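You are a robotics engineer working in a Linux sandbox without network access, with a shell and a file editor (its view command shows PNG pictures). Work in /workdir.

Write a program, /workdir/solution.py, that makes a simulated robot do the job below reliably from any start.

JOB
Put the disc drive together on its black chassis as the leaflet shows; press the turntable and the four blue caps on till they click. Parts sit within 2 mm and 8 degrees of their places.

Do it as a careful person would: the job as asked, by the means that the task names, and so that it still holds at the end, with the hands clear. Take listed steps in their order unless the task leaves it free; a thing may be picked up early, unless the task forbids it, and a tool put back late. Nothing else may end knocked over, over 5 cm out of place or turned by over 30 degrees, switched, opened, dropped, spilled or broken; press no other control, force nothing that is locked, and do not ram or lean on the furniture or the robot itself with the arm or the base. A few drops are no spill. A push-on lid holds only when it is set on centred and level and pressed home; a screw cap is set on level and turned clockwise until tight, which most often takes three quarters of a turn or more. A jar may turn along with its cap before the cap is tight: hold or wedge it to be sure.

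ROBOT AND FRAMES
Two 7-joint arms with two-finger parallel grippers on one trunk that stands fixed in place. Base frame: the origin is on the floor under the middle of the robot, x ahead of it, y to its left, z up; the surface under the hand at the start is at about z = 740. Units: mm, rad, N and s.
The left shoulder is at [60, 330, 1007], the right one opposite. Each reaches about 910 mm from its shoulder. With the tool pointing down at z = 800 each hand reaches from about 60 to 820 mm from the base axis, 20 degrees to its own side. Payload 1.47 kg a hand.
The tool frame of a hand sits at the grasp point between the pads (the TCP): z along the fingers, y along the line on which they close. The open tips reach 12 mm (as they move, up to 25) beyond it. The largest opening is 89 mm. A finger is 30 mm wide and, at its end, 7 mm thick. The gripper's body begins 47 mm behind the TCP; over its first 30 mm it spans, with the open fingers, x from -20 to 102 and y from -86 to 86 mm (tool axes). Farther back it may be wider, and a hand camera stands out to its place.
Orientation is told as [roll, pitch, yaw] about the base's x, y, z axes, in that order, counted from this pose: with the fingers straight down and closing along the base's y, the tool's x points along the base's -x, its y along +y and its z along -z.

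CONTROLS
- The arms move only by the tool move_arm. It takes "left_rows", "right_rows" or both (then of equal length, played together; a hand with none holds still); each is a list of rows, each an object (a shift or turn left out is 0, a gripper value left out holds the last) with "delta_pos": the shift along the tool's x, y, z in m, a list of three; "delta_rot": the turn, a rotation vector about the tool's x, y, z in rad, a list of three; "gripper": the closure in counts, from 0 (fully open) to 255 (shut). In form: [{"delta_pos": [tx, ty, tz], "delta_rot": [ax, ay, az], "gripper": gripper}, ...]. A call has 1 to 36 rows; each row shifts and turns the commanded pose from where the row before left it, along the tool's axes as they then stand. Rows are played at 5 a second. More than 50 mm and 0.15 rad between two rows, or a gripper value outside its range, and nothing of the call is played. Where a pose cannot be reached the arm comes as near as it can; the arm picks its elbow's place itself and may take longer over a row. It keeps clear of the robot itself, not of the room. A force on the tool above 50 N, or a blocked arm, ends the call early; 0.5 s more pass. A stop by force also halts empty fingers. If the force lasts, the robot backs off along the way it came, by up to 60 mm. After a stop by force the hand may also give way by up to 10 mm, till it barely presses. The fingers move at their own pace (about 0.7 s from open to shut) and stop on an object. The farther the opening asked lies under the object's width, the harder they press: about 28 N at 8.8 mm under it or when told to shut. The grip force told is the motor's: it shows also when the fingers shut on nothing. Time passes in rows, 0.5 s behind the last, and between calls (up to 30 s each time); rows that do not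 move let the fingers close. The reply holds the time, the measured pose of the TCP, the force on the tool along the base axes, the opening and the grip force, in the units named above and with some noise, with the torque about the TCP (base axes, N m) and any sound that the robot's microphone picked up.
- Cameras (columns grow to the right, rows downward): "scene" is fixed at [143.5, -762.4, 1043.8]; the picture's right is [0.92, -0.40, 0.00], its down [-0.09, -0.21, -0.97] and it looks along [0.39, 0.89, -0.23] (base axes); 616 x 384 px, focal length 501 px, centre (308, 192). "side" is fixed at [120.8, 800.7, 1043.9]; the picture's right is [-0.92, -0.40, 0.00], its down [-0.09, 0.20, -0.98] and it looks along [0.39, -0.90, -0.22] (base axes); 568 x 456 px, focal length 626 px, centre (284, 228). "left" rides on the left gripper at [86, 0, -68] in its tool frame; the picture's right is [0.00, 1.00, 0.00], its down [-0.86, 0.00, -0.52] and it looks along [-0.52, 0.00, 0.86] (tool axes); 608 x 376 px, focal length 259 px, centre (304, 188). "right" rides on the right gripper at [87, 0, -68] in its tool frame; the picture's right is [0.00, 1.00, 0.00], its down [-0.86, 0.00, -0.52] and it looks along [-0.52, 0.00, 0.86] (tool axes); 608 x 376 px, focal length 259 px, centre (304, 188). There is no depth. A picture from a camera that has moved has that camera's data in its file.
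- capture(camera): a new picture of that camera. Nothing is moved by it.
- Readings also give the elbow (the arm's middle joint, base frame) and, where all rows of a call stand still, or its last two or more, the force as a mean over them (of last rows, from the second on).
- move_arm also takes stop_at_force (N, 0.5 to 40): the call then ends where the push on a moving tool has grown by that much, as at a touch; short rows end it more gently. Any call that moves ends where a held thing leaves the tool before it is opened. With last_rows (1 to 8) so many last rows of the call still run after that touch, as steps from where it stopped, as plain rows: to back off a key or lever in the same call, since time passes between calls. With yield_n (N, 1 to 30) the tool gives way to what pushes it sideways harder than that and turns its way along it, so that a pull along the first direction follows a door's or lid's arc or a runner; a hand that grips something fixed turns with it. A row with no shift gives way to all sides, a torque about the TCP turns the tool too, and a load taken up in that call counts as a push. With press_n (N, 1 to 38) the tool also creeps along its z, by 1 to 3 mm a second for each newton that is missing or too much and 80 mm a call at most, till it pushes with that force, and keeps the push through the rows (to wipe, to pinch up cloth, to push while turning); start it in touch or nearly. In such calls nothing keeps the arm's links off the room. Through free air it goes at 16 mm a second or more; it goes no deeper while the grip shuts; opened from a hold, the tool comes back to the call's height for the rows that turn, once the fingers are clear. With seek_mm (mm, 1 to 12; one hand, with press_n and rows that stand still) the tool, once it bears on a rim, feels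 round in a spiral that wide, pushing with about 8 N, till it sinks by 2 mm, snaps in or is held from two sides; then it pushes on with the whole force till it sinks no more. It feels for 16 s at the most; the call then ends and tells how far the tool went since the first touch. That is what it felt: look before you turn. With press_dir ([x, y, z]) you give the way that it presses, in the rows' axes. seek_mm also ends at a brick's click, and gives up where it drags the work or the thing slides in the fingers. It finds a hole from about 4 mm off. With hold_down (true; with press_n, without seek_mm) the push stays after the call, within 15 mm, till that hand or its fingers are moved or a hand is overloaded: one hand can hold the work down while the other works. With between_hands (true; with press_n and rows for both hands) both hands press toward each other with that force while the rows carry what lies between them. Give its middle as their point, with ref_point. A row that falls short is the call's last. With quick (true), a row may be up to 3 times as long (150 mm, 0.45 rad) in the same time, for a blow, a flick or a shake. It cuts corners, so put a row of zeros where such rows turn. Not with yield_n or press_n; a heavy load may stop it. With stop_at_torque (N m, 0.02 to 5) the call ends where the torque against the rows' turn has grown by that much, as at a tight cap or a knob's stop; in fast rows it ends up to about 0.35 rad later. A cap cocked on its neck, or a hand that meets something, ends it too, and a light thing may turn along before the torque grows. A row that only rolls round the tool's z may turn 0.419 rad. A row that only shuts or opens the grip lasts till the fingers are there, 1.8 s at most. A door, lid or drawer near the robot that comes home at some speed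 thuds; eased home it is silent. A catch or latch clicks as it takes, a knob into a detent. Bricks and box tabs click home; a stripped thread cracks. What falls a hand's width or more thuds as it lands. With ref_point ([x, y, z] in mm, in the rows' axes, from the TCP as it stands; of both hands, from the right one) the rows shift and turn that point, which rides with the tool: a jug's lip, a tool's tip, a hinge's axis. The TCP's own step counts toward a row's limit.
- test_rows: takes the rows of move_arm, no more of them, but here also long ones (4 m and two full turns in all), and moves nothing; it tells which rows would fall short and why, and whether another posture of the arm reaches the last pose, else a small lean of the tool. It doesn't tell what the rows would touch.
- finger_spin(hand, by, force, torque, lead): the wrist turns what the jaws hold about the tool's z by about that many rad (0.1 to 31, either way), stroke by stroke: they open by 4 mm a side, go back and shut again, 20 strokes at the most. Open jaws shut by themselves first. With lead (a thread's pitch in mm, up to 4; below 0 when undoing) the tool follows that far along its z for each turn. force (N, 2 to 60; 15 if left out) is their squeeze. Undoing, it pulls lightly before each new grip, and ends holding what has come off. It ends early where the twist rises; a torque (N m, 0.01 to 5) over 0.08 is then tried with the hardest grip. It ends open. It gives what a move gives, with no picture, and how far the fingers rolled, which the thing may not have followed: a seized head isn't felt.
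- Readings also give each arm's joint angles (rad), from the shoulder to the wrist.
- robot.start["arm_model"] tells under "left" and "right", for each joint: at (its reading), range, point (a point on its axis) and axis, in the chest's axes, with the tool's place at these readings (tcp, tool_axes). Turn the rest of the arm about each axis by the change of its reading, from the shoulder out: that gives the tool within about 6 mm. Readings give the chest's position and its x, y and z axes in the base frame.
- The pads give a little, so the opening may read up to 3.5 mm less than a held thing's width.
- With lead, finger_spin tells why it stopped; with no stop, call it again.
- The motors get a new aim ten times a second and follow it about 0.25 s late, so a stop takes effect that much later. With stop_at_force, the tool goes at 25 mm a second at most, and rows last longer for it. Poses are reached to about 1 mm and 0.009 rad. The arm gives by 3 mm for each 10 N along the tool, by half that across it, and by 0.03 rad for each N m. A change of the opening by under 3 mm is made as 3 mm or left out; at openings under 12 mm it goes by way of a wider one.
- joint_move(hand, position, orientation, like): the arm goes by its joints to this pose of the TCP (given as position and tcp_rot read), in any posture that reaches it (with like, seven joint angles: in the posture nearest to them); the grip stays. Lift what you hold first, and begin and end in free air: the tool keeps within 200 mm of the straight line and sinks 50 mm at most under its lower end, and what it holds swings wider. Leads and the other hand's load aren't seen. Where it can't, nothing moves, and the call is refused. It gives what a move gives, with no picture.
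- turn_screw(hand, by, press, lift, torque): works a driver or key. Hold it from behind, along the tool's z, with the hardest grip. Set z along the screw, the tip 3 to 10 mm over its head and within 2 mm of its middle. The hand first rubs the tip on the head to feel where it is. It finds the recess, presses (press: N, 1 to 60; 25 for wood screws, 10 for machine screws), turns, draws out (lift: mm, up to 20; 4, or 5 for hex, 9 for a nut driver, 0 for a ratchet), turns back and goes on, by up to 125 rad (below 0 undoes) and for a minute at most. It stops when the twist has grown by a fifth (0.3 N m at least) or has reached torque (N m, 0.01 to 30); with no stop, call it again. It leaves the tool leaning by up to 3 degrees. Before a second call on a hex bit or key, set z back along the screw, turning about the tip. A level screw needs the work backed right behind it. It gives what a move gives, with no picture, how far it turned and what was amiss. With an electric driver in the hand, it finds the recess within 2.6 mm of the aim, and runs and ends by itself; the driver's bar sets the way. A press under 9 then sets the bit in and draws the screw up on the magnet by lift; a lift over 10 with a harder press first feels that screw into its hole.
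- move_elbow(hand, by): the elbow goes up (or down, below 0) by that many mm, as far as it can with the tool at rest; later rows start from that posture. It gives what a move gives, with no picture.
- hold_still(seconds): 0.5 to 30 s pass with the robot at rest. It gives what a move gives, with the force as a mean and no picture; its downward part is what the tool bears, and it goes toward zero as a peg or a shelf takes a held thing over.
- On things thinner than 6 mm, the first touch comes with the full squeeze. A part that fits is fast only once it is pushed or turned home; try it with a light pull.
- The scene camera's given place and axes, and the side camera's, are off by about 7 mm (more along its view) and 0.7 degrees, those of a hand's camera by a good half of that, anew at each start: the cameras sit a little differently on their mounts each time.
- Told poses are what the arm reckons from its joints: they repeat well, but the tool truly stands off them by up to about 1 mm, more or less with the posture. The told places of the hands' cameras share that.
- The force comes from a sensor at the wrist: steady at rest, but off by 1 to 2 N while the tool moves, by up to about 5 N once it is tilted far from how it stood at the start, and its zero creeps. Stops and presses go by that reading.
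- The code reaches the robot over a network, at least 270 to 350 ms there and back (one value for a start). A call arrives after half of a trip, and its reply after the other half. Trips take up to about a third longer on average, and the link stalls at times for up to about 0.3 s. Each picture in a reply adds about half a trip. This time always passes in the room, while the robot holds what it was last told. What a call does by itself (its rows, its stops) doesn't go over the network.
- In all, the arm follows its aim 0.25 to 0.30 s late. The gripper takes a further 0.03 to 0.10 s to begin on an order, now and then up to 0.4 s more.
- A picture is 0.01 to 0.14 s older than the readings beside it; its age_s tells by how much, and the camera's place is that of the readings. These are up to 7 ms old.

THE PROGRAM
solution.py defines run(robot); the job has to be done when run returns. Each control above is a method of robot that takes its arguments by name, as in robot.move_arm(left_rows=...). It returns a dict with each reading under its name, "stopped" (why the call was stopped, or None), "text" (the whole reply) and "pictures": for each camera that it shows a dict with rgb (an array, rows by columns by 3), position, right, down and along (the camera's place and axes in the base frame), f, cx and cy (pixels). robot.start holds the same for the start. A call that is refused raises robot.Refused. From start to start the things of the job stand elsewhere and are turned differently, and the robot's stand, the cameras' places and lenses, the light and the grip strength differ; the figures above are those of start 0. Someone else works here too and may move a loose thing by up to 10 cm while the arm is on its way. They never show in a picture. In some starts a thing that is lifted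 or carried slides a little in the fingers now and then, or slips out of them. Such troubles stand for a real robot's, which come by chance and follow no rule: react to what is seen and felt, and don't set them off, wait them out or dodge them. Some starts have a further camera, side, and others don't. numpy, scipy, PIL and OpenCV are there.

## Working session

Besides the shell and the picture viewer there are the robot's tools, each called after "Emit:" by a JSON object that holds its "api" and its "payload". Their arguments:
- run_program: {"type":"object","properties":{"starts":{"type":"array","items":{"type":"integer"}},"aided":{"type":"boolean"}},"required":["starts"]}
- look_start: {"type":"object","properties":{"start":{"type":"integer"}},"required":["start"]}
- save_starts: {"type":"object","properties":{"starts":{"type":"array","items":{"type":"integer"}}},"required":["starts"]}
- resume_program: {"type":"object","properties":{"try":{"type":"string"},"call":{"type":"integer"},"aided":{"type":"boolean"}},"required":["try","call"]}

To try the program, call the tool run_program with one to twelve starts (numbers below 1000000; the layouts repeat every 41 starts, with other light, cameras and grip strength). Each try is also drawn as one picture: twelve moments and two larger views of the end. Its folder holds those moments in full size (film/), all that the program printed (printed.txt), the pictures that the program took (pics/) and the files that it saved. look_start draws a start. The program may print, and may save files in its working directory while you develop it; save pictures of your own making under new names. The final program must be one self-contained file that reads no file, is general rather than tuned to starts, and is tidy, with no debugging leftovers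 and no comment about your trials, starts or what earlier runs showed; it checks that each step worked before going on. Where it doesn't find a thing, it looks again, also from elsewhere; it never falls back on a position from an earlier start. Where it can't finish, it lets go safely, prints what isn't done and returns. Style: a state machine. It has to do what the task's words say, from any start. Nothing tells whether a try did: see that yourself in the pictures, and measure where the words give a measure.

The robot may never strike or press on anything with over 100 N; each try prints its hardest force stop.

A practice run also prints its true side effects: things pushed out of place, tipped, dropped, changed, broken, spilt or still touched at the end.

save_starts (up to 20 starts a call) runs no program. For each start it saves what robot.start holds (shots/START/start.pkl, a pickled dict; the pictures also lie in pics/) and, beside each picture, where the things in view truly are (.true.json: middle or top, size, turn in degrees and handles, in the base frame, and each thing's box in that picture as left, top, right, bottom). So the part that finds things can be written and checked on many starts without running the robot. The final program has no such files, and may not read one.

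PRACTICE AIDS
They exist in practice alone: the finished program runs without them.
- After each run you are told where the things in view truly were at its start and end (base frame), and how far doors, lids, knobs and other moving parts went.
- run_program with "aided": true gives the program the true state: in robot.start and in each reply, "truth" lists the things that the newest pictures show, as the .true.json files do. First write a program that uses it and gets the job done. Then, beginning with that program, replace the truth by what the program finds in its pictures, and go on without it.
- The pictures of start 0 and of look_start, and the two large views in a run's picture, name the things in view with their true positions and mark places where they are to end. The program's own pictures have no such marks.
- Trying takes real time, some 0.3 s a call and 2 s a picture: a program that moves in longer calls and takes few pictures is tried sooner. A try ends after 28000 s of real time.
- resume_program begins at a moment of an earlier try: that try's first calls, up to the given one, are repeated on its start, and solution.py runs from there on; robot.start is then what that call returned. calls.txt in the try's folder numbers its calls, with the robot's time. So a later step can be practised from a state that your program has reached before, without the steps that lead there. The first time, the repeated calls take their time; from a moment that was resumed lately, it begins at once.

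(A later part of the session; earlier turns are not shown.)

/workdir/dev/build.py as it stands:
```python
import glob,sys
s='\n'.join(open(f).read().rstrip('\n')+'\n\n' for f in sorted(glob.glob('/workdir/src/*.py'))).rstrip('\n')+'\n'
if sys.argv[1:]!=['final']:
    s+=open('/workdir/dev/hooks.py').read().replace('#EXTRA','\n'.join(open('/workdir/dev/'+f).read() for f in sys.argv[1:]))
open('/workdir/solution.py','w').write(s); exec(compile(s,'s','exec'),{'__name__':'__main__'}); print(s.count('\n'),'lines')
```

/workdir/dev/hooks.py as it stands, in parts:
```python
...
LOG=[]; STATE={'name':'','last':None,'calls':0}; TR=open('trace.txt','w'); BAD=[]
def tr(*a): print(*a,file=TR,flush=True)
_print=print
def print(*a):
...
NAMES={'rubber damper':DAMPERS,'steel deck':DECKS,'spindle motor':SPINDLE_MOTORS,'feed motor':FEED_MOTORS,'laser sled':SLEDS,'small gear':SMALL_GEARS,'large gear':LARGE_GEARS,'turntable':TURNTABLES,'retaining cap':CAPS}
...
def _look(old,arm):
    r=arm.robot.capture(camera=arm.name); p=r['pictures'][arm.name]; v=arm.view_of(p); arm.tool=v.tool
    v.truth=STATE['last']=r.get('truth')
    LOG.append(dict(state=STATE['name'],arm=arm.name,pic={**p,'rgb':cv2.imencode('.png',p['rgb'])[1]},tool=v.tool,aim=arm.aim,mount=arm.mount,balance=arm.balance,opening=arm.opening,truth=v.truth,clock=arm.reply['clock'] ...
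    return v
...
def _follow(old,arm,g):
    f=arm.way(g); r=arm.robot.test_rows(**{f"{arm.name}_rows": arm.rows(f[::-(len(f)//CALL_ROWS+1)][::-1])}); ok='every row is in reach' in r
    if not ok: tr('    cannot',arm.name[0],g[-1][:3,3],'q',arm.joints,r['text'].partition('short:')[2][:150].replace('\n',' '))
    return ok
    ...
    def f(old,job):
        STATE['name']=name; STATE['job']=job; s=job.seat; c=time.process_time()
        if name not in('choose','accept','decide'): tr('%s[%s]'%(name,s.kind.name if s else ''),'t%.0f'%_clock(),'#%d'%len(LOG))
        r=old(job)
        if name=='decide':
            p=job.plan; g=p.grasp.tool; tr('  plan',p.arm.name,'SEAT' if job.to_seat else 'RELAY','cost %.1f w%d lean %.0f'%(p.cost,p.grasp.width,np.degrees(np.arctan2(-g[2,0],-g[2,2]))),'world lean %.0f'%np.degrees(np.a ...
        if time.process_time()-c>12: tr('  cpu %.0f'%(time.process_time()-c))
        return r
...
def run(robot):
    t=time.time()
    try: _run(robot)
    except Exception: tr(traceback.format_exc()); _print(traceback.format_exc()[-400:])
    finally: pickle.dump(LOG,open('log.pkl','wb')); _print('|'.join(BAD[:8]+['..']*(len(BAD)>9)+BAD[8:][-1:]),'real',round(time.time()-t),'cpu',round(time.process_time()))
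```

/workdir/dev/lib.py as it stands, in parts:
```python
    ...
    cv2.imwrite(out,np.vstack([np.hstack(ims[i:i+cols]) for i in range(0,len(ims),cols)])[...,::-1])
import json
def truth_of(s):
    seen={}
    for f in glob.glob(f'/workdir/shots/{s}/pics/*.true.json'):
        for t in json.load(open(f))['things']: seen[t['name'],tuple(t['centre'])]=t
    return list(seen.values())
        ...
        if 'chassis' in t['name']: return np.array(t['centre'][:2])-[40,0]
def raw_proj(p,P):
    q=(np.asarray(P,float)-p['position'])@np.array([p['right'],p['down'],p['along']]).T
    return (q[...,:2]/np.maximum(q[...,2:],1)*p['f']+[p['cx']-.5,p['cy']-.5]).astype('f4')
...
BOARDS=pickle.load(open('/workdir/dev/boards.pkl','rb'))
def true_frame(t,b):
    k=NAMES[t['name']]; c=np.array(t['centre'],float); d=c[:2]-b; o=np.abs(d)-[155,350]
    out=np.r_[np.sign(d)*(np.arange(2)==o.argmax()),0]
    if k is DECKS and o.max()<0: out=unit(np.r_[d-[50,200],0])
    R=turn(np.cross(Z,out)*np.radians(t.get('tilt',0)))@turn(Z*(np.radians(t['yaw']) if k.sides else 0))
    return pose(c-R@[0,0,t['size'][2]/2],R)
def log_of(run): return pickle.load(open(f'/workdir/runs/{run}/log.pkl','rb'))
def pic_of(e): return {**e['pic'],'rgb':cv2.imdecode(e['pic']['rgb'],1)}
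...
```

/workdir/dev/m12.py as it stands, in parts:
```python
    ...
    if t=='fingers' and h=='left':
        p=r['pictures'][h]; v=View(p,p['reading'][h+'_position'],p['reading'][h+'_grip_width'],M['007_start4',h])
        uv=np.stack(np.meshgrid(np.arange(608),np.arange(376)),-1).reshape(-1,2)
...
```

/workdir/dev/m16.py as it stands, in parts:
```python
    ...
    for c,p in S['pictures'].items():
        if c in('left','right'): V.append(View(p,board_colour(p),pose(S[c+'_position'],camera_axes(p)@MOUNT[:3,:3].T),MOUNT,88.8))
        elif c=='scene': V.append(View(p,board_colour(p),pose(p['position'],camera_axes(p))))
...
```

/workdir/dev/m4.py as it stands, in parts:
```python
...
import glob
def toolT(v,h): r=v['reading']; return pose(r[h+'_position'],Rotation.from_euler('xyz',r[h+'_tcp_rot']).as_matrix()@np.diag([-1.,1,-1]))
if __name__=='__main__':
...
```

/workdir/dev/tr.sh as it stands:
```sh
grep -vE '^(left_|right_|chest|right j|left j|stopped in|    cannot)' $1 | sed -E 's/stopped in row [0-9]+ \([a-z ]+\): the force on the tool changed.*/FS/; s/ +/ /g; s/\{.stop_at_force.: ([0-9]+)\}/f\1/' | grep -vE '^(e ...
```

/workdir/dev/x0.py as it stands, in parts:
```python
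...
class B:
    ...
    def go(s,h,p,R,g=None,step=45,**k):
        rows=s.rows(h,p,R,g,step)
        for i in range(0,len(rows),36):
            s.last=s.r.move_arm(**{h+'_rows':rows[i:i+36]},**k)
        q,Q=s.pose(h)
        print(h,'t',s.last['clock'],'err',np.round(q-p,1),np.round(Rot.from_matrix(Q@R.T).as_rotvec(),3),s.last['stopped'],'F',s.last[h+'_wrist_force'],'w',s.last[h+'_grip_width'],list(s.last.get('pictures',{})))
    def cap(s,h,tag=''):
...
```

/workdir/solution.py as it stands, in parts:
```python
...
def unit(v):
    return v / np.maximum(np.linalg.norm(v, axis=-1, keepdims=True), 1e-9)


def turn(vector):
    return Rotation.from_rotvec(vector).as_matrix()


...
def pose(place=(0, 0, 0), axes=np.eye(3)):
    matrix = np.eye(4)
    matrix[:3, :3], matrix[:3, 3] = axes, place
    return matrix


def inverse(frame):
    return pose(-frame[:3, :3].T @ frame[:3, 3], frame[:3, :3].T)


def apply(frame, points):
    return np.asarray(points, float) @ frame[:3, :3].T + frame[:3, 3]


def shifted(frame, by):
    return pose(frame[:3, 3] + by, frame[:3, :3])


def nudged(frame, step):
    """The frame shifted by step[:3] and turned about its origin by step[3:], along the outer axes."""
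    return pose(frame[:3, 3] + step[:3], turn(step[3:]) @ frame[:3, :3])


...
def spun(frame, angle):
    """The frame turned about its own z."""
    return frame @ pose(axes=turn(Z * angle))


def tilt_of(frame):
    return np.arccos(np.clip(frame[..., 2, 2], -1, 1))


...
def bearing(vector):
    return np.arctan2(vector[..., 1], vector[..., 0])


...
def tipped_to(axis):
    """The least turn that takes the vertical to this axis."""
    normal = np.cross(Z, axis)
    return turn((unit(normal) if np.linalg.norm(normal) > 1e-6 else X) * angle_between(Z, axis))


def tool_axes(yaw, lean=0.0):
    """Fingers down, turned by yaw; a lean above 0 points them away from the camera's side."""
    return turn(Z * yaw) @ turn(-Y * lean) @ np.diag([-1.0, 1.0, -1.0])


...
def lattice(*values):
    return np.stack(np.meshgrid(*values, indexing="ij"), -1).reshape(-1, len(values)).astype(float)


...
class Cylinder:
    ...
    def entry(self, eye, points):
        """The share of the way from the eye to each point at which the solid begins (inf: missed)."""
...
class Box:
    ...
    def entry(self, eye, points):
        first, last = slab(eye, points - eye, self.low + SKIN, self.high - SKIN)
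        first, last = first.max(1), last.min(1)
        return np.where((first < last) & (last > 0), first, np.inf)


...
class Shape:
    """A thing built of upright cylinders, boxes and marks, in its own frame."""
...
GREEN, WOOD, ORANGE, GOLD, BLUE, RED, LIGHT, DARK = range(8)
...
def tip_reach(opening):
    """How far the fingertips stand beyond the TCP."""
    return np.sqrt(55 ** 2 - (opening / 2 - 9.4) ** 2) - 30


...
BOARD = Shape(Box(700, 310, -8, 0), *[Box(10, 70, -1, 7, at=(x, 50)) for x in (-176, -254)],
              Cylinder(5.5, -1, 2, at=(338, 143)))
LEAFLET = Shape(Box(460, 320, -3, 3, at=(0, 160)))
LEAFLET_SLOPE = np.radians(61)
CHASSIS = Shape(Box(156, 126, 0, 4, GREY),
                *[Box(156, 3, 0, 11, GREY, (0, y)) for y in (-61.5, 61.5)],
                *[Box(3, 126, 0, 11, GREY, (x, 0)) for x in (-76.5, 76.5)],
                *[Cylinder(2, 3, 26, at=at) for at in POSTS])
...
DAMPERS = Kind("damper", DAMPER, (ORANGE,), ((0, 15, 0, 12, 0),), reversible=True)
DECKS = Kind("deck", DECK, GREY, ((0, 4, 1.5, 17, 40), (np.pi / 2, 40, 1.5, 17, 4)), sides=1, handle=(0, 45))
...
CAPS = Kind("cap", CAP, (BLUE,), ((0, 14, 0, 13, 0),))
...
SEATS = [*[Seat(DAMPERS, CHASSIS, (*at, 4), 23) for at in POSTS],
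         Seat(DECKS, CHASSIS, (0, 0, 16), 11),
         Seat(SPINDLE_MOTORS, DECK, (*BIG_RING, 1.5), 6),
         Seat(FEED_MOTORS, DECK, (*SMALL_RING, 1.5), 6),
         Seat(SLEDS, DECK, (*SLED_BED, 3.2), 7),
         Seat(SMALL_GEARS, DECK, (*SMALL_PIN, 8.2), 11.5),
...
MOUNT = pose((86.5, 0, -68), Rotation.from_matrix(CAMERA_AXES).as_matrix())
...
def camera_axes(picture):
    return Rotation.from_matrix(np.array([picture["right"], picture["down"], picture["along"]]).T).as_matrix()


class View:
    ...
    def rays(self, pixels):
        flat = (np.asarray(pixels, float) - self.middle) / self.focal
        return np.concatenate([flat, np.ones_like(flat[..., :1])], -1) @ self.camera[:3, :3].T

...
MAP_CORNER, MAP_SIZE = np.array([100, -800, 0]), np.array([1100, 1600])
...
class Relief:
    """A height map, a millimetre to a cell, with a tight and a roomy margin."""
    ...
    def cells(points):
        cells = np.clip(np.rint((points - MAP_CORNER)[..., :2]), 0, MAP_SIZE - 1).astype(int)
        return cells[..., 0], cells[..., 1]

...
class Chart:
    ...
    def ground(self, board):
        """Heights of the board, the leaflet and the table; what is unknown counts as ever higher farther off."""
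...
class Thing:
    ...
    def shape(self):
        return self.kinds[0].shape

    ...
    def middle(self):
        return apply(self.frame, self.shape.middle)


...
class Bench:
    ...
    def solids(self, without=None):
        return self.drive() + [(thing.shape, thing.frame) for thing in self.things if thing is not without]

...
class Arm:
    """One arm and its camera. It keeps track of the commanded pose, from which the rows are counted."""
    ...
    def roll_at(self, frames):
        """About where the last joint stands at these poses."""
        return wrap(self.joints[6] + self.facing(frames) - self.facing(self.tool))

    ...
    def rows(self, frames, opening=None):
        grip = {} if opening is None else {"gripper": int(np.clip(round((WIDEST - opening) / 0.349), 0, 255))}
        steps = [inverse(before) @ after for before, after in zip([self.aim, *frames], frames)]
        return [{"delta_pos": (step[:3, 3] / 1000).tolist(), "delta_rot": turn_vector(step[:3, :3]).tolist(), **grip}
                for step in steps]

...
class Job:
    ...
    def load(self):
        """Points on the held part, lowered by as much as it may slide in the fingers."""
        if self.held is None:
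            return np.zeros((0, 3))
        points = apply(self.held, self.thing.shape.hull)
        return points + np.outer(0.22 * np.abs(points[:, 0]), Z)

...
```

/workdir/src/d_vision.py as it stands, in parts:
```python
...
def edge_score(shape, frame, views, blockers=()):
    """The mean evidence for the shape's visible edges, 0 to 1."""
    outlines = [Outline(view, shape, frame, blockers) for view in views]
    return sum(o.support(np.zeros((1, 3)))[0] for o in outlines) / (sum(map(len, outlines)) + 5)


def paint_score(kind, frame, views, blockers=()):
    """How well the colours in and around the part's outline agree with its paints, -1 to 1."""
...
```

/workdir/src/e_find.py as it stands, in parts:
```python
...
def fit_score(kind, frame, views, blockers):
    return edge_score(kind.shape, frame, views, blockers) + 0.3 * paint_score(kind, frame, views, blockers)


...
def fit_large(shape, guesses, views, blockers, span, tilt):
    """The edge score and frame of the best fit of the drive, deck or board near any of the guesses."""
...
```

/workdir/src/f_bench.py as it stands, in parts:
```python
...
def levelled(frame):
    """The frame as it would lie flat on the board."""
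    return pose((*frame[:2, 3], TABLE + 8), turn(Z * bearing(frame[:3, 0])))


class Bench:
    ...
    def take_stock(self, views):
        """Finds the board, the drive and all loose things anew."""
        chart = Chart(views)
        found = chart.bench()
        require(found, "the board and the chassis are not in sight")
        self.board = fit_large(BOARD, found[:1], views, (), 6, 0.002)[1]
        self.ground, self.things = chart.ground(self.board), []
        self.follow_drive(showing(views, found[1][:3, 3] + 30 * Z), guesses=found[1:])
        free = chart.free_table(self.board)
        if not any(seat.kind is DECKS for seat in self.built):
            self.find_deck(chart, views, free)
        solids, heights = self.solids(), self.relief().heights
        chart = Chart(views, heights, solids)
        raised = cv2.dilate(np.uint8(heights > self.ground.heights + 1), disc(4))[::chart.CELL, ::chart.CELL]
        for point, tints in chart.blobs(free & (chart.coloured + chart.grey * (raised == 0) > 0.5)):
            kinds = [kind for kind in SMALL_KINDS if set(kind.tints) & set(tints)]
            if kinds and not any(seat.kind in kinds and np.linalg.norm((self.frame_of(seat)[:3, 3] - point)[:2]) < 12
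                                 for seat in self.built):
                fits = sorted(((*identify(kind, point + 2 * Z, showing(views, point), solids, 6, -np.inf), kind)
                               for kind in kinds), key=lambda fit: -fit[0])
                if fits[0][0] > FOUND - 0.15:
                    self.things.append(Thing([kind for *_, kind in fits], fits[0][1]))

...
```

```bash
cd /workdir; sed -i 's/^def tr(\*a): print(/def tr(*a): _print(/; s/^_print=print$/from builtins import print as _print/' dev/hooks.py
cat > dev/fake.py <<'EOF'
"""Crude stand-in robot for smoke tests of the logic: python fake.py layout [trouble-rate] [seed]"""
import sys,os,json,glob,pickle
os.environ['OMP_NUM_THREADS']=os.environ['OPENBLAS_NUM_THREADS']='1'
s=int(sys.argv[1]); RATE=float(sys.argv[2]) if len(sys.argv)>2 else 0; SEED=int(sys.argv[3]) if len(sys.argv)>3 else 0
os.makedirs(f'/tmp/fake{s}',exist_ok=True); os.chdir(f'/tmp/fake{s}')
exec(compile(open('/workdir/solution.py').read(),'/workdir/solution.py','exec'))
lib=open('/workdir/dev/lib.py').read(); exec(lib[lib.index('import json'):lib.index('def raw_proj')]); exec(lib[lib.index('BOARDS='):lib.index('def log_of')])
rng=np.random.default_rng(SEED)
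COL={GREEN:(89,128,96),WOOD:(190,165,122),ORANGE:(220,130,55),GOLD:(200,172,72),BLUE:(60,88,140),RED:(170,62,52),LIGHT:(165,165,165),DARK:(50,50,50)}
class Fake:
    class Refused(Exception): pass
    def __init__(f):
        f.start=pickle.load(open(f'/workdir/shots/{s}/start.pkl','rb')); b=BOARDS[s]; f.clock=0
        f.board=pose((*b,748),turn(-Z*np.pi/2)); f.chassis=shifted(f.board,(40,0,0)); f.leaf=f.board@pose((0,215,-8),turn(X*LEAFLET_SLOPE))
        f.parts=[dict(k=NAMES[t['name']],name=t['name'],F=true_frame(t,b),seat=None,click=False) for t in truth_of(s) if t['name'] in NAMES]
        for k,n in [(DAMPERS,4),(CAPS,4)]+[(k,1) for k in NAMES.values()]:
            while sum(p['k'] is k for p in f.parts)<n: f.parts.append(dict(k=k,name=[a for a in NAMES if NAMES[a] is k][0],F=f.board@pose((rng.uniform(-330,-200),rng.uniform(-140,0),0)),seat=None,click=False))
        f.H={h:dict(T=pose(f.start[h+'_position'],tool_axes(0)),w=88.8,held=None,F=np.zeros(3),q=f.start[h+'_joint angles']) for h in('left','right')}
        for H in f.H.values(): H['C']=H['T']
        f.arms={h:Arm(f,h) for h in f.H}; f.ground=Relief(np.full(MAP_SIZE,740.),[(BOARD,f.board)])
    def seatF(f,seat): return (f.chassis if seat.base is CHASSIS else next((p['F'] for p in f.parts if p['k'].shape is seat.base),np.eye(4)))@pose(seat.place)
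    def render(f,cam,fo,w,h):
        eye=cam[:3,3]; u=lattice(np.arange(h),np.arange(w))[:,::-1]; rays=(np.c_[(u-[w/2-.5,h/2-.5])/fo,np.ones(len(u))]@cam[:3,:3].T).reshape(h,w,3)
        D=np.where(rays[...,2]<0,(740-eye[2])/np.minimum(rays[...,2],-1e-6),1e9); P=eye+rays*D[...,None]; im=np.where(((P[...,0]>325)&(P[...,0]<1150))[...,None],COL[WOOD],(70,70,72)).astype('f4')
        S=[(BOARD,f.board,GREEN),(LEAFLET,f.leaf,LIGHT),(CHASSIS,f.chassis,DARK)]+[(p['k'].shape,p['F'],LIGHT) for p in f.parts]
        for H in f.H.values():
            t=tip_reach(H['w']); S.append((Shape(*[Box(30,7.3,t-45,t,at=(0,a*(H['w']/2+4.1))) for a in(-1,1)]),H['T'],DARK))
        for sh,F,c in S:
            I=inverse(F)
            for so in sh.solids:
                L=apply(inverse(cam)@F,lattice(*zip(so.low,so.high)))
                if L[:,2].max()<0: continue
                px=L[:,:2]/L[:,2:]*fo+[w/2,h/2]; (x0,y0),(x1,y1)=np.clip([px.min(0)-2,px.max(0)+2],0,[w,h]).astype(int) if L[:,2].min()>0 else ((0,0),(w,h))
                if x1<=x0 or y1<=y0: continue
                r=rays[y0:y1,x0:x1].reshape(-1,3)@I[:3,:3].T; e=apply(I,eye); d=so.entry(e,e+r); hit=(d<D[y0:y1,x0:x1].ravel())&(d>0)
                p=e+r[hit]*d[hit,None]; g=np.minimum(p-so.low,so.high-p)
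                n=np.eye(3)[g.argmin(1)]*-np.sign(r[hit]) if isinstance(so,Box) else np.where(g[:,2:]<.13,Z*-np.sign(r[hit]),unit((p-so.at)*[1,1,0]))
                col=COL[(DARK if sh is CHASSIS and isinstance(so,Box) else so.paint[0]) if so.paint else (LIGHT if sh is CHASSIS else DARK if sh is BOARD and so is not sh.solids[0] else c)]
                yy,xx=np.unravel_index(np.flatnonzero(hit),(y1-y0,x1-x0)); D[yy+y0,xx+x0]=d[hit]
                shade=.72+.28*(n@F[:3,:3].T@[.35,.25,1])
                if sh is not BOARD: shade=shade*(1+.12*np.sin(so.high[2]*2))
                im[yy+y0,xx+x0]=np.array(col)*shade[:,None]
            for m in sh.pieces:
                if isinstance(m,Marks):
                    L=apply(inverse(cam)@F,np.vstack([m.lines[0]+a*m.lines[1] for a in(-.4,0,.4)])); px=np.rint(L[:,:2]/np.maximum(L[:,2:],1)*fo+[w/2-.5,h/2-.5]).astype(int); ok=(px>=0).all(1)&(px<[w,h]).all(1); px,L=px[ok],L[ok]; px=px[L[:,2]<D[px[:,1],px[:,0]]+.8]; im[px[:,1],px[:,0]]*=.8
        return np.uint8(np.clip(cv2.GaussianBlur(im,(0,0),.6)+rng.normal(0,2,im.shape),0,255))
    def capture(f,camera):
        p=dict(f.start['pictures'][camera]); f.clock+=.5
        cam=f.H[camera]['T']@MOUNT if camera in f.H else pose(p['position'],camera_axes(p))
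        p.update(rgb=f.render(cam,p['f'],*p['rgb'].shape[1::-1]),position=cam[:3,3],right=cam[:3,0],down=cam[:3,1],along=cam[:3,2])
        return dict(pictures={camera:p},truth=[dict(name=q['name'],centre=apply(q['F'],q['k'].shape.middle).round(1),tilt=round(np.degrees(tilt_of(q['F'])))) for q in f.parts])
    def reply(f,stopped=None,text=''):
        r=dict(stopped=stopped,text=text,clock=f.clock)
        for h,H in f.H.items():
            a=f.arms[h]; q=np.r_[0,0,0,2,0,1,a.roll_at(H['T'])]
            r.update({h+'_position':H['T'][:3,3],h+'_tcp_rot':Rotation.from_matrix(H['T'][:3,:3]@tool_axes(0).T).as_euler('xyz'),h+'_grip_width':H['w'],h+'_wrist_force':H['F'],h+'_joint angles':q})
        return r
    def test_rows(f,**k): return {'every row is in reach':1,'text':''}
    def move_elbow(f,hand,by): return f.reply()
    def floor(f,p):
        """how far the part may still sink"""
        for seat in SEATS:
            o=inverse(f.seatF(seat))@p['F']
            if seat.kind is p['k'] and np.linalg.norm(o[:2,3])<5 and tilt_of(o)<.3 and not any(q['seat'] is seat for q in f.parts):
                return (o[2,3]-2*seat.clicks,seat) if np.linalg.norm(o[:2,3])<1 or o[2,3]<seat.mouth-1.5 else (o[2,3]-seat.mouth,None)
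        R=f.ground if not f.over(p) else Relief(f.ground.heights,[(CHASSIS,f.chassis)]+[(q['k'].shape,q['F']) for q in f.parts if q['seat']])
        P=apply(p['F'],p['k'].shape.hull); return (P[:,2]-R.heights[R.cells(P)]).min(),None
    def over(f,p): return np.linalg.norm((p['F']-f.chassis)[:2,3])<110
    def settle(f,p):
        d,seat=f.floor(p); F=p['F']; m=apply(F,p['k'].shape.middle)
        if seat: p['F']=shifted(spun(f.seatF(seat),bearing((inverse(f.seatF(seat))@F)[:3,0])),Z*2*seat.clicks); p['seat']=seat; return
        t=tilt_of(F); R=tipped_to(F[:3,2]).T@F[:3,:3] if t<.7 else tipped_to(unit(F[:3,2]*[1,1,0]))@tipped_to(F[:3,2]).T@F[:3,:3]
        p['F']=pose(m-R@p['k'].shape.middle+Z*40,R); p['F']=shifted(p['F'],-Z*f.floor(p)[0])
    def move_arm(f,stop_at_force=None,**k):
        (h,rows),=k.items(); H=f.H[h[:-5]]; text=''; assert 1<=len(rows)<=36
        for r in rows:
            assert np.linalg.norm(r['delta_pos'])<=.05 and np.linalg.norm(r['delta_rot'])<=.15,r
            f.clock+=.2; old=H['T']; H['C']=H['C']@pose(np.multiply(r['delta_pos'],1e3),turn(r['delta_rot'])); H['T']=H['C']; H['F']=np.zeros(3); p=H['held']
            if p:
                p['F']=H['T']@H['rel']
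                if stop_at_force and (d:=f.floor(p)[0])<0:
                    H['C']=H['T']=shifted(H['T'],-Z*d); p['F']=H['T']@H['rel']; return f.reply('the force on the tool changed')
                if np.linalg.norm((H['T']-old)[:2,3])>20 and rng.random()<RATE:
                    if rng.random()<.5: tr('**slip'); H['rel']=pose((0,0,25))@pose((0,0,3),turn(Y*.22))@pose((0,0,-25))@H['rel']
                    else: tr('**drop'); H['held']=None; p['F']=nudged(p['F'],np.r_[0,0,0,rng.normal(0,.6*(p['k'] is not DECKS),3)]); f.settle(p); H['C']=H['T']; return f.reply('the held thing left the tool')
            elif H['w']<1:
                tip=apply(H['T'],lattice((-13,0,13),[0],[tip_reach(0)]))
                for q in f.parts:
                    top=apply(q['F'],Z*q['k'].shape.high[2]); d=(top[2]-tip[np.linalg.norm((tip-top)[:,:2],axis=1)<8,2]).max(initial=0)
                    if q['seat'] and q['seat'].clicks and d>0:
                        H['T']=shifted(H['T'],Z*d); H['F']=Z*1.8*d
                        if d>14 and not q['click']: q['click']=True; q['F']=shifted(q['F'],-2*Z); text='heard: snap'
            if 'gripper' in r:
                w=88.8-.349*r['gripper']
                if p and w>H['w']+1: H['held']=None; f.settle(p)
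                elif p: continue
                elif w<H['w']-3:
                    for q in f.parts:
                        m=apply(inverse(H['T'])@q['F'],(*q['k'].handle,q['k'].shape.middle[2])); W=[x[1] for x in q['k'].holds if abs(x[1]-w-9)<1.2 or w<1 and x[1]<9]
                        if W and abs(m[0])<20 and abs(m[1])<4 and 5<m[2]<40:
                            H['held']=q; q['seat']=None; H['rel']=pose((0,-m[1],0))@inverse(H['T'])@q['F']; w=W[0]-.4; break
                H['w']=max(w,0)
        if RATE and STATE['name']=='pick' and H['held'] is None and H['T'][2,3]>790 and rng.random()<RATE:
            m=STATE['job'].thing.middle; q=min(f.parts,key=lambda q:np.linalg.norm(q['F'][:3,3]-m)); G=shifted(q['F'],np.r_[rng.uniform(-60,60,2),0])
            if q['k'] is not DECKS and not f.over(dict(F=G)) and G[0,3]>340 and all(np.linalg.norm((G-o['F'])[:2,3])>(100 if o['k'] is DECKS else 35) for o in f.parts): tr('**moved'); q['F']=G; f.settle(q)
        f.clock+=.8; return f.reply(None,text)
F=Fake(); F.start['pictures']={h:F.capture(h)['pictures'][h] for h in('left','right','scene')}
run(F); _print(s,'clock',round(F.clock),'undone',[p['k'].name for p in F.parts if not p['seat'] or p['seat'].clicks and not p['click']])
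EOF
python dev/build.py; (timeout 550 python dev/fake.py 4 2>&1 | tail -15 & timeout 550 python dev/fake.py 21 2>&1 | tail -15; wait); head -70 /tmp/fake4/trace.txt
```

```text
1633 lines
286:spindle motor is not where it was.|1095:The drive is assembled. real 414 cpu 410
21 clock 1095 undone []
284:spindle motor is not where it was.|847:The drive is assembled. real 437 cpu 434
4 clock 848 undone []
set_up[] t0 #0
calibrate[] t0 #2
    elbow r [ 1.4 -0.4 -0.9  2.1 -0.3  1.3 -2.4] -> [ 0.   0.   0.   2.   0.   1.  -2.4] tool [0. 0. 0.]
survey[] t33 #8
  stock 21 + 0 chassis [530.9  50.  749. ]
    odd ['spindle motor', 'turntable', 'large gear'] [564.  304.  757.5] TRUE deck d[-74.   15.    5.5] tilt 6
    odd ['spindle motor', 'turntable', 'large gear'] [516.8 231.9 760.6] TRUE damper d[ 63.2 -44.9  -6.4] tilt 0
    odd ['spindle motor', 'turntable', 'large gear'] [539.2 230.7 757.7] TRUE damper d[ 40.8 -43.7  -3.5] tilt 0
    odd ['spindle motor', 'turntable', 'large gear'] [549.8 301.1 758. ] TRUE deck d[-59.8  17.9   5. ] tilt 6
    odd ['spindle motor', 'large gear', 'turntable'] [726.4 275.7 821.4] TRUE damper d[-114.4  -52.7  -67.2] tilt 0
    odd ['spindle motor', 'turntable', 'large gear'] [558.3 220.  760.9] TRUE damper d[ 21.7 -33.   -6.7] tilt 0
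  cpu 83
examine[damper] t77 #20
  rec damper True [375.1 101.2 754.9] tilt 0 e0.67 p0.85 TRUE damper d[-0.1 -0.2 -0.7] tilt 0
   nb large gear True [366.1 149.3 755.4] tilt 0 e0.61 p0.91 TRUE large gear d[-0.1 -0.3 -1.3] tilt 0
   nb cap True [437.2 110.2 755.1] tilt 0 e0.61 p0.84 TRUE cap d[-0.2 -0.2 -1.1] tilt 0
  plan left SEAT cost 1.1 w15 lean -0 world lean -0 at [12.  0. 28.]
pick[damper] t85 #23
    pre 0.91 [-0.5  0.3 -0. ]
insert[damper] t96 #25
    like 0.99
    down left [-0.  -0.   3.1] stop
examine[damper] t109 #26
  rec damper True [571.9  -5.  759.8] tilt 0 e0.73 p0.86 TRUE damper d[ 0.1  0.  -1.6] tilt 0
  sits True [0.  0.  0.1] tilt 0.3 
examine[damper] t116 #29
  rec damper True [558.8 151.  754.6] tilt 0 e0.64 p0.84 TRUE damper d[ 0.2 -0.  -0.4] tilt 0
   nb damper True [580.  187.4 754.6] tilt 0 e0.64 p0.83 TRUE damper d[-0.  -0.4 -0.4] tilt 0
  plan left SEAT cost 1.1 w15 lean -0 world lean 0 at [12.  0. 28.]
pick[damper] t124 #32
    pre 0.89 [-0.6 -0.1 -0. ]
insert[damper] t134 #34
    like 0.96
    down left [ 0.  -0.   2.7] stop
examine[damper] t148 #35
  rec damper True [572.  104.9 759.8] tilt 0 e0.73 p0.88 TRUE damper d[-0.   0.1 -1.6] tilt 0
  sits True [-0.  0.  0.] tilt 0.3 
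examine[damper] t154 #38
  rec damper True [580.  186.9 754.6] tilt 0 e0.63 p0.83 TRUE damper d[ 0.   0.1 -0.4] tilt 0
   nb damper True [612.5 222.2 754.6] tilt 0 e0.54 p0.80 TRUE damper d[-0.5  0.8 -0.4] tilt 0
   nb spindle motor False [539.2 230.7 757.7] tilt 180 e0.05 p0.89 TRUE damper d[ 40.8 -43.7  -3.5] tilt 0
   nb spindle motor False [558.3 220.  760.9] tilt 0 e0.03 p0.59 TRUE damper d[ 21.7 -33.   -6.7] tilt 0
  cpu 26
  plan left SEAT cost 1.1 w15 lean -0 world lean -0 at [-12.   0.  28.]
pick[damper] t162 #41
    pre 0.89 [-0.8  0.5 -0. ]
insert[damper] t173 #43
    like 0.99
    down left [ 0.   0.  25.3] stop
    like 1.00
    down left [ 0.  -0.   2.3] stop
examine[damper] t191 #45
  rec damper True [489.9 105.  759.8] tilt 0 e0.72 p0.87 TRUE damper d[ 0.1  0.  -1.6] tilt 0
  sits True [0.  0.  0.2] tilt 0.1 
examine[damper] t198 #48
  rec damper True [611.9 223.1 754.6] tilt 0 e0.64 p0.81 TRUE damper d[ 0.1 -0.1 -0.4] tilt 0
   nb spindle motor False [558.3 220.  760.9] tilt 0 e0.07 p0.63 TRUE damper d[53.7  3.  -6.7] tilt 0
  cpu 13
  plan left SEAT cost 1.1 w15 lean -0 world lean -0 at [12.  0. 28.]
pick[damper] t205 #51
    pre 0.92 [ 0.2  0.7 -0. ]
insert[damper] t215 #53
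    like 0.98
    down left [0.  0.  2.5] stop
examine[damper] t229 #54
  rec damper True [490.   -4.9 759.8] tilt 0 e0.73 p0.89 TRUE damper d[ 0.  -0.1 -1.6] tilt 0
  sits True [ 0. -0.  0.] tilt 0.3 
examine[deck] t236 #57
  rec deck True [489.8 318.9 764.5] tilt 6 e0.44 p0.91 TRUE deck d[ 0.2  0.1 -1.5] tilt 6
   nb spindle motor True [553.6 296.8 754.9] tilt 67 e0.24 p0.71 TRUE deck d[-63.6  22.2   8.1] tilt 6
```

```bash
cd /workdir; python - <<'EOF'
def sub(f,a,b):
    s=open(f).read(); assert s.count(a)==1,(f,a,s.count(a)); open(f,'w').write(s.replace(a,b))
sub('src/e_find.py','edge_score(kind.shape, frame, views, blockers) + 0.3 * paint_score(kind, frame, views, blockers)','edge_score(kind.shape, frame, views, blockers) * (1 + 0.5 * paint_score(kind, frame, views, blockers))')
sub('src/f_bench.py','self.board = fit_large(BOARD, found[:1], views, (), 6, 0.002)[1]','self.board = levelled(fit_large(BOARD, found[:1], views, (), 6, 0.002)[1])')
EOF
python dev/build.py; sed -i 's/^run(F);/import cProfile,pstats\nif os.environ.get("PROF"): cProfile.run("run(F)","prof"); pstats.Stats("prof").sort_stats("cumtime").print_stats(45)\nelse: run(F)\n/; s/^ _print(s,/_print(s,/' dev/fake.py; sed -i 's/^ _print(s,/_print(s,/' dev/fake.py; PROF=1 timeout 570 python dev/fake.py 11 | grep -E "solution|undone|real" | awk '{print $1,$2,$4,$6}' | head -40
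```

```text
1633 lines
```

Emit:
{"api": "run_program", "payload": {"starts": [86,91,103,108], "aided": true}}

```text
start 86: the program ran to its end; ended at 1614 s after 891 calls; force stops 0; side effects: none; picture: runs/011_start86/film.png
truly, at the start (base frame, mm): rubber damper middle [580.0, 187.0, 754.0], turned -5.0 degrees; rubber damper middle [612.0, 223.0, 754.0], turned -177.0 degrees; rubber damper middle [559.0, 151.0, 754.0], turned -74.0 degrees; rubber damper middle [375.0, 101.0, 754.0], turned -13.0 degrees; steel deck middle [490.0, 319.0, 763.0], turned 87.0 degrees; spindle motor middle [624.0, 57.0, 760.0], turned 109.0 degrees; feed motor middle [411.0, -293.0, 757.0], turned -127.0 degrees; small gear middle [445.0, 179.0, 754.0], turned -30.0 degrees; large gear middle [366.0, 149.0, 754.0], turned -98.0 degrees; laser sled middle [639.0, -78.0, 756.0], turned -38.0 degrees; retaining cap middle [323.0, -214.0, 746.0], turned -23.0 degrees; retaining cap middle [654.0, -150.0, 746.0], turned -109.0 degrees; retaining cap middle [475.0, -102.0, 754.0], turned 12.0 degrees; retaining cap middle [437.0, 110.0, 754.0], turned -83.0 degrees; turntable middle [547.0, -209.0, 754.0], turned -26.0 degrees; green antistatic board middle [491.0, 50.0, 747.0], turned -90.0 degrees
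truly, at the end (base frame, mm): rubber damper middle [494.0, 109.0, 758.0], turned -32.0 degrees; rubber damper middle [494.0, -1.0, 758.0], turned 148.0 degrees; rubber damper middle [576.0, 109.0, 758.0], turned -21.0 degrees; rubber damper middle [576.0, -1.0, 758.0], turned 3.0 degrees; steel deck middle [536.0, 54.0, 774.0], turned -90.0 degrees; spindle motor middle [539.0, 88.0, 778.0], turned 106.0 degrees; feed motor middle [505.0, 82.0, 775.0], turned -88.0 degrees; small gear middle [503.0, 65.0, 779.0], turned -88.0 degrees; large gear middle [507.0, 42.0, 779.0], turned -104.0 degrees; laser sled middle [540.0, 32.0, 776.0], turned 89.0 degrees; retaining cap middle [576.0, -1.0, 772.0], turned 28.0 degrees; retaining cap middle [494.0, -1.0, 772.0], turned -95.0 degrees; retaining cap middle [576.0, 109.0, 772.0], turned 21.0 degrees; retaining cap middle [494.0, 109.0, 772.0], turned -129.0 degrees; turntable middle [539.0, 88.0, 788.0], turned 2.0 degrees; yellow duster middle [535.0, -514.0, 762.0], its own corners [[588.0, -458.0, 741.0], [633.0, -544.0, 743.0], [503.0, -482.0, 792.0], [483.0, -439.0, 741.0]], 20% lying open
231:damper slid in fingers.|332:damper is not where it was.|827:feed motor can't be gripped as it lies.|1614:The drive is assembled. real 2103 cpu 433

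start 91: the program ran to its end; ended at 2023 s after 1085 calls; force stops 0; side effects: none; picture: runs/011_start91/film.png
truly, at the start (base frame, mm): rubber damper middle [649.0, 166.0, 754.0], turned -42.0 degrees; rubber damper middle [466.0, 177.0, 754.0], turned 17.0 degrees; rubber damper middle [597.0, 274.0, 754.0], turned 145.0 degrees; rubber damper middle [613.0, -109.0, 754.0], turned -152.0 degrees; steel deck middle [698.0, 281.0, 763.0], turned -66.0 degrees; spindle motor middle [475.0, 75.0, 760.0], turned 47.0 degrees; feed motor middle [763.0, -48.0, 748.0], turned -89.0 degrees; small gear middle [426.0, 81.0, 746.0], turned -33.0 degrees; large gear middle [484.0, -1.0, 754.0], turned -62.0 degrees; laser sled middle [502.0, -146.0, 756.0], turned -154.0 degrees; retaining cap middle [505.0, 237.0, 754.0], turned -68.0 degrees; retaining cap middle [729.0, -247.0, 754.0], turned -106.0 degrees; retaining cap middle [643.0, -314.0, 746.0], turned -146.0 degrees; retaining cap middle [714.0, -180.0, 754.0], turned -64.0 degrees; turntable middle [424.0, 29.0, 750.0], turned -92.0 degrees; green antistatic board middle [591.0, 50.0, 747.0], turned -90.0 degrees
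truly, at the end (base frame, mm): rubber damper middle [594.0, 105.0, 758.0], turned -33.0 degrees; rubber damper middle [676.0, -6.0, 758.0], turned 8.0 degrees; rubber damper middle [676.0, 104.0, 758.0], turned 129.0 degrees; rubber damper middle [594.0, -6.0, 758.0], turned -101.0 degrees; steel deck middle [636.0, 49.0, 774.0], turned -90.0 degrees; spindle motor middle [639.0, 83.0, 778.0], turned 53.0 degrees; feed motor middle [605.0, 77.0, 775.0], turned -117.0 degrees; small gear middle [603.0, 60.0, 779.0], turned 63.0 degrees; large gear middle [607.0, 38.0, 779.0], turned -62.0 degrees; laser sled middle [640.0, 28.0, 776.0], turned -90.0 degrees; retaining cap middle [676.0, -6.0, 772.0], turned -99.0 degrees; retaining cap middle [594.0, -5.0, 772.0], turned -78.0 degrees; retaining cap middle [594.0, 105.0, 772.0], turned 43.0 degrees; retaining cap middle [676.0, 104.0, 772.0], turned -40.0 degrees; turntable middle [639.0, 83.0, 788.0], turned -93.0 degrees; yellow duster middle [635.0, -515.0, 762.0], its own corners [[688.0, -459.0, 741.0], [733.0, -544.0, 743.0], [603.0, -482.0, 792.0], [583.0, -439.0, 741.0]], 20% lying open
411:spindle motor is not where it was.|523:spindle motor can't be gripped as it lies.|665:spindle motor can't be gripped as it lies.|776:spindle motor can't be gripped as it lies.|885:spindle motor can't be gripped as it lies.|998:spindle motor can't be gripped as it lies.|2022:The drive is assembled. real 2475 cpu 602

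start 103: the program ran to its end; ended at 1780 s after 1014 calls; force stops 0; side effects: none; picture: runs/011_start103/film.png
truly, at the start (base frame, mm): rubber damper middle [572.0, 108.0, 754.0], turned 5.0 degrees; rubber damper middle [450.0, -89.0, 754.0], turned -24.0 degrees; rubber damper middle [413.0, 187.0, 754.0], turned -54.0 degrees; rubber damper middle [685.0, 169.0, 754.0], turned -62.0 degrees; steel deck middle [464.0, 335.0, 758.0], turned 93.0 degrees; spindle motor middle [364.0, -189.0, 752.0], turned -90.0 degrees; feed motor middle [469.0, -261.0, 757.0], turned 19.0 degrees; small gear middle [377.0, -54.0, 746.0], turned -75.0 degrees; large gear middle [702.0, -179.0, 752.0], turned -104.0 degrees; laser sled middle [588.0, -360.0, 753.0], turned 118.0 degrees; retaining cap middle [706.0, -234.0, 747.0], turned 82.0 degrees; retaining cap middle [686.0, -303.0, 754.0], turned -128.0 degrees; retaining cap middle [372.0, -246.0, 747.0], turned -90.0 degrees; retaining cap middle [400.0, 55.0, 754.0], turned 9.0 degrees; turntable middle [699.0, -74.0, 753.0], turned 84.0 degrees; green antistatic board middle [541.0, 0.0, 747.0], turned -90.0 degrees
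truly, at the end (base frame, mm): rubber damper middle [632.0, 53.0, 758.0], turned 33.0 degrees; rubber damper middle [550.0, 55.0, 758.0], turned -8.0 degrees; rubber damper middle [630.0, -57.0, 758.0], turned -60.0 degrees; rubber damper middle [547.0, -55.0, 758.0], turned -95.0 degrees; steel deck middle [590.0, -1.0, 774.0], turned -91.0 degrees; spindle motor middle [595.0, 33.0, 778.0], turned 0.0 degrees; feed motor middle [559.0, 27.0, 775.0], turned 44.0 degrees; small gear middle [557.0, 10.0, 779.0], turned -37.0 degrees; large gear middle [561.0, -12.0, 779.0], turned -98.0 degrees; laser sled middle [593.0, -23.0, 776.0], turned 89.0 degrees; retaining cap middle [550.0, 55.0, 772.0], turned 138.0 degrees; retaining cap middle [547.0, -55.0, 772.0], turned -108.0 degrees; retaining cap middle [629.0, -57.0, 772.0], turned -101.0 degrees; retaining cap middle [632.0, 53.0, 772.0], turned 15.0 degrees; turntable middle [595.0, 33.0, 788.0], turned 91.0 degrees; yellow duster middle [585.0, -564.0, 762.0], its own corners [[638.0, -509.0, 741.0], [683.0, -594.0, 743.0], [553.0, -532.0, 792.0], [533.0, -489.0, 741.0]], 20% lying open
392:spindle motor is not where it was.|842:stopped in row 7 (right hand): held thing le|1780:The drive is assembled. real 2245 cpu 440

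start 108: the program ran to its end; ended at 2595 s after 1316 calls; force stops 0; side effects: none; picture: runs/011_start108/film.png
truly, at the start (base frame, mm): rubber damper middle [669.0, 44.0, 754.0], turned -163.0 degrees; rubber damper middle [563.0, 183.0, 754.0], turned -117.0 degrees; rubber damper middle [733.0, 34.0, 754.0], turned -92.0 degrees; rubber damper middle [583.0, 218.0, 754.0], turned -112.0 degrees; steel deck middle [694.0, 212.0, 761.0], turned 82.0 degrees; spindle motor middle [618.0, -378.0, 760.0], turned 43.0 degrees; feed motor middle [734.0, -215.0, 757.0], turned -163.0 degrees; small gear middle [554.0, 38.0, 754.0], turned 173.0 degrees; large gear middle [624.0, 11.0, 754.0], turned -74.0 degrees; laser sled middle [799.0, -228.0, 756.0], turned 166.0 degrees; retaining cap middle [599.0, -174.0, 754.0], turned -170.0 degrees; retaining cap middle [559.0, -299.0, 754.0], turned 70.0 degrees; retaining cap middle [557.0, -122.0, 754.0], turned 129.0 degrees; retaining cap middle [774.0, -413.0, 754.0], turned 146.0 degrees; turntable middle [729.0, -420.0, 754.0], turned 98.0 degrees
truly, at the end (base frame, mm): rubber damper middle [785.0, -46.0, 758.0], turned -171.0 degrees; rubber damper middle [783.0, -156.0, 758.0], turned -148.0 degrees; rubber damper middle [701.0, -155.0, 758.0], turned -104.0 degrees; rubber damper middle [702.0, -45.0, 758.0], turned -125.0 degrees; steel deck middle [743.0, -101.0, 774.0], turned -91.0 degrees; spindle motor middle [748.0, -67.0, 778.0], turned 58.0 degrees; feed motor middle [713.0, -72.0, 775.0], turned 102.0 degrees; small gear middle [710.0, -90.0, 779.0], turned 151.0 degrees; large gear middle [714.0, -113.0, 779.0], turned -90.0 degrees; laser sled middle [747.0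, -122.0, 776.0], turned -91.0 degrees; retaining cap middle [702.0, -45.0, 772.0], turned -172.0 degrees; retaining cap middle [783.0, -156.0, 772.0], turned 76.0 degrees; retaining cap middle [784.0, -46.0, 772.0], turned 126.0 degrees; retaining cap middle [701.0, -155.0, 772.0], turned 171.0 degrees; turntable middle [748.0, -67.0, 788.0], turned 114.0 degrees
263:damper is not where it was.|624:spindle motor can't be gripped as it lies.|728:spindle motor is not where it was.|1091:feed motor can't be gripped as it lies.|1986:fingers missed feed motor.|2119:fingers missed feed motor.|2341:fingers missed feed motor.|2471:fingers missed feed motor.|2595:The drive is assembled. real 3885 cpu 1478
```

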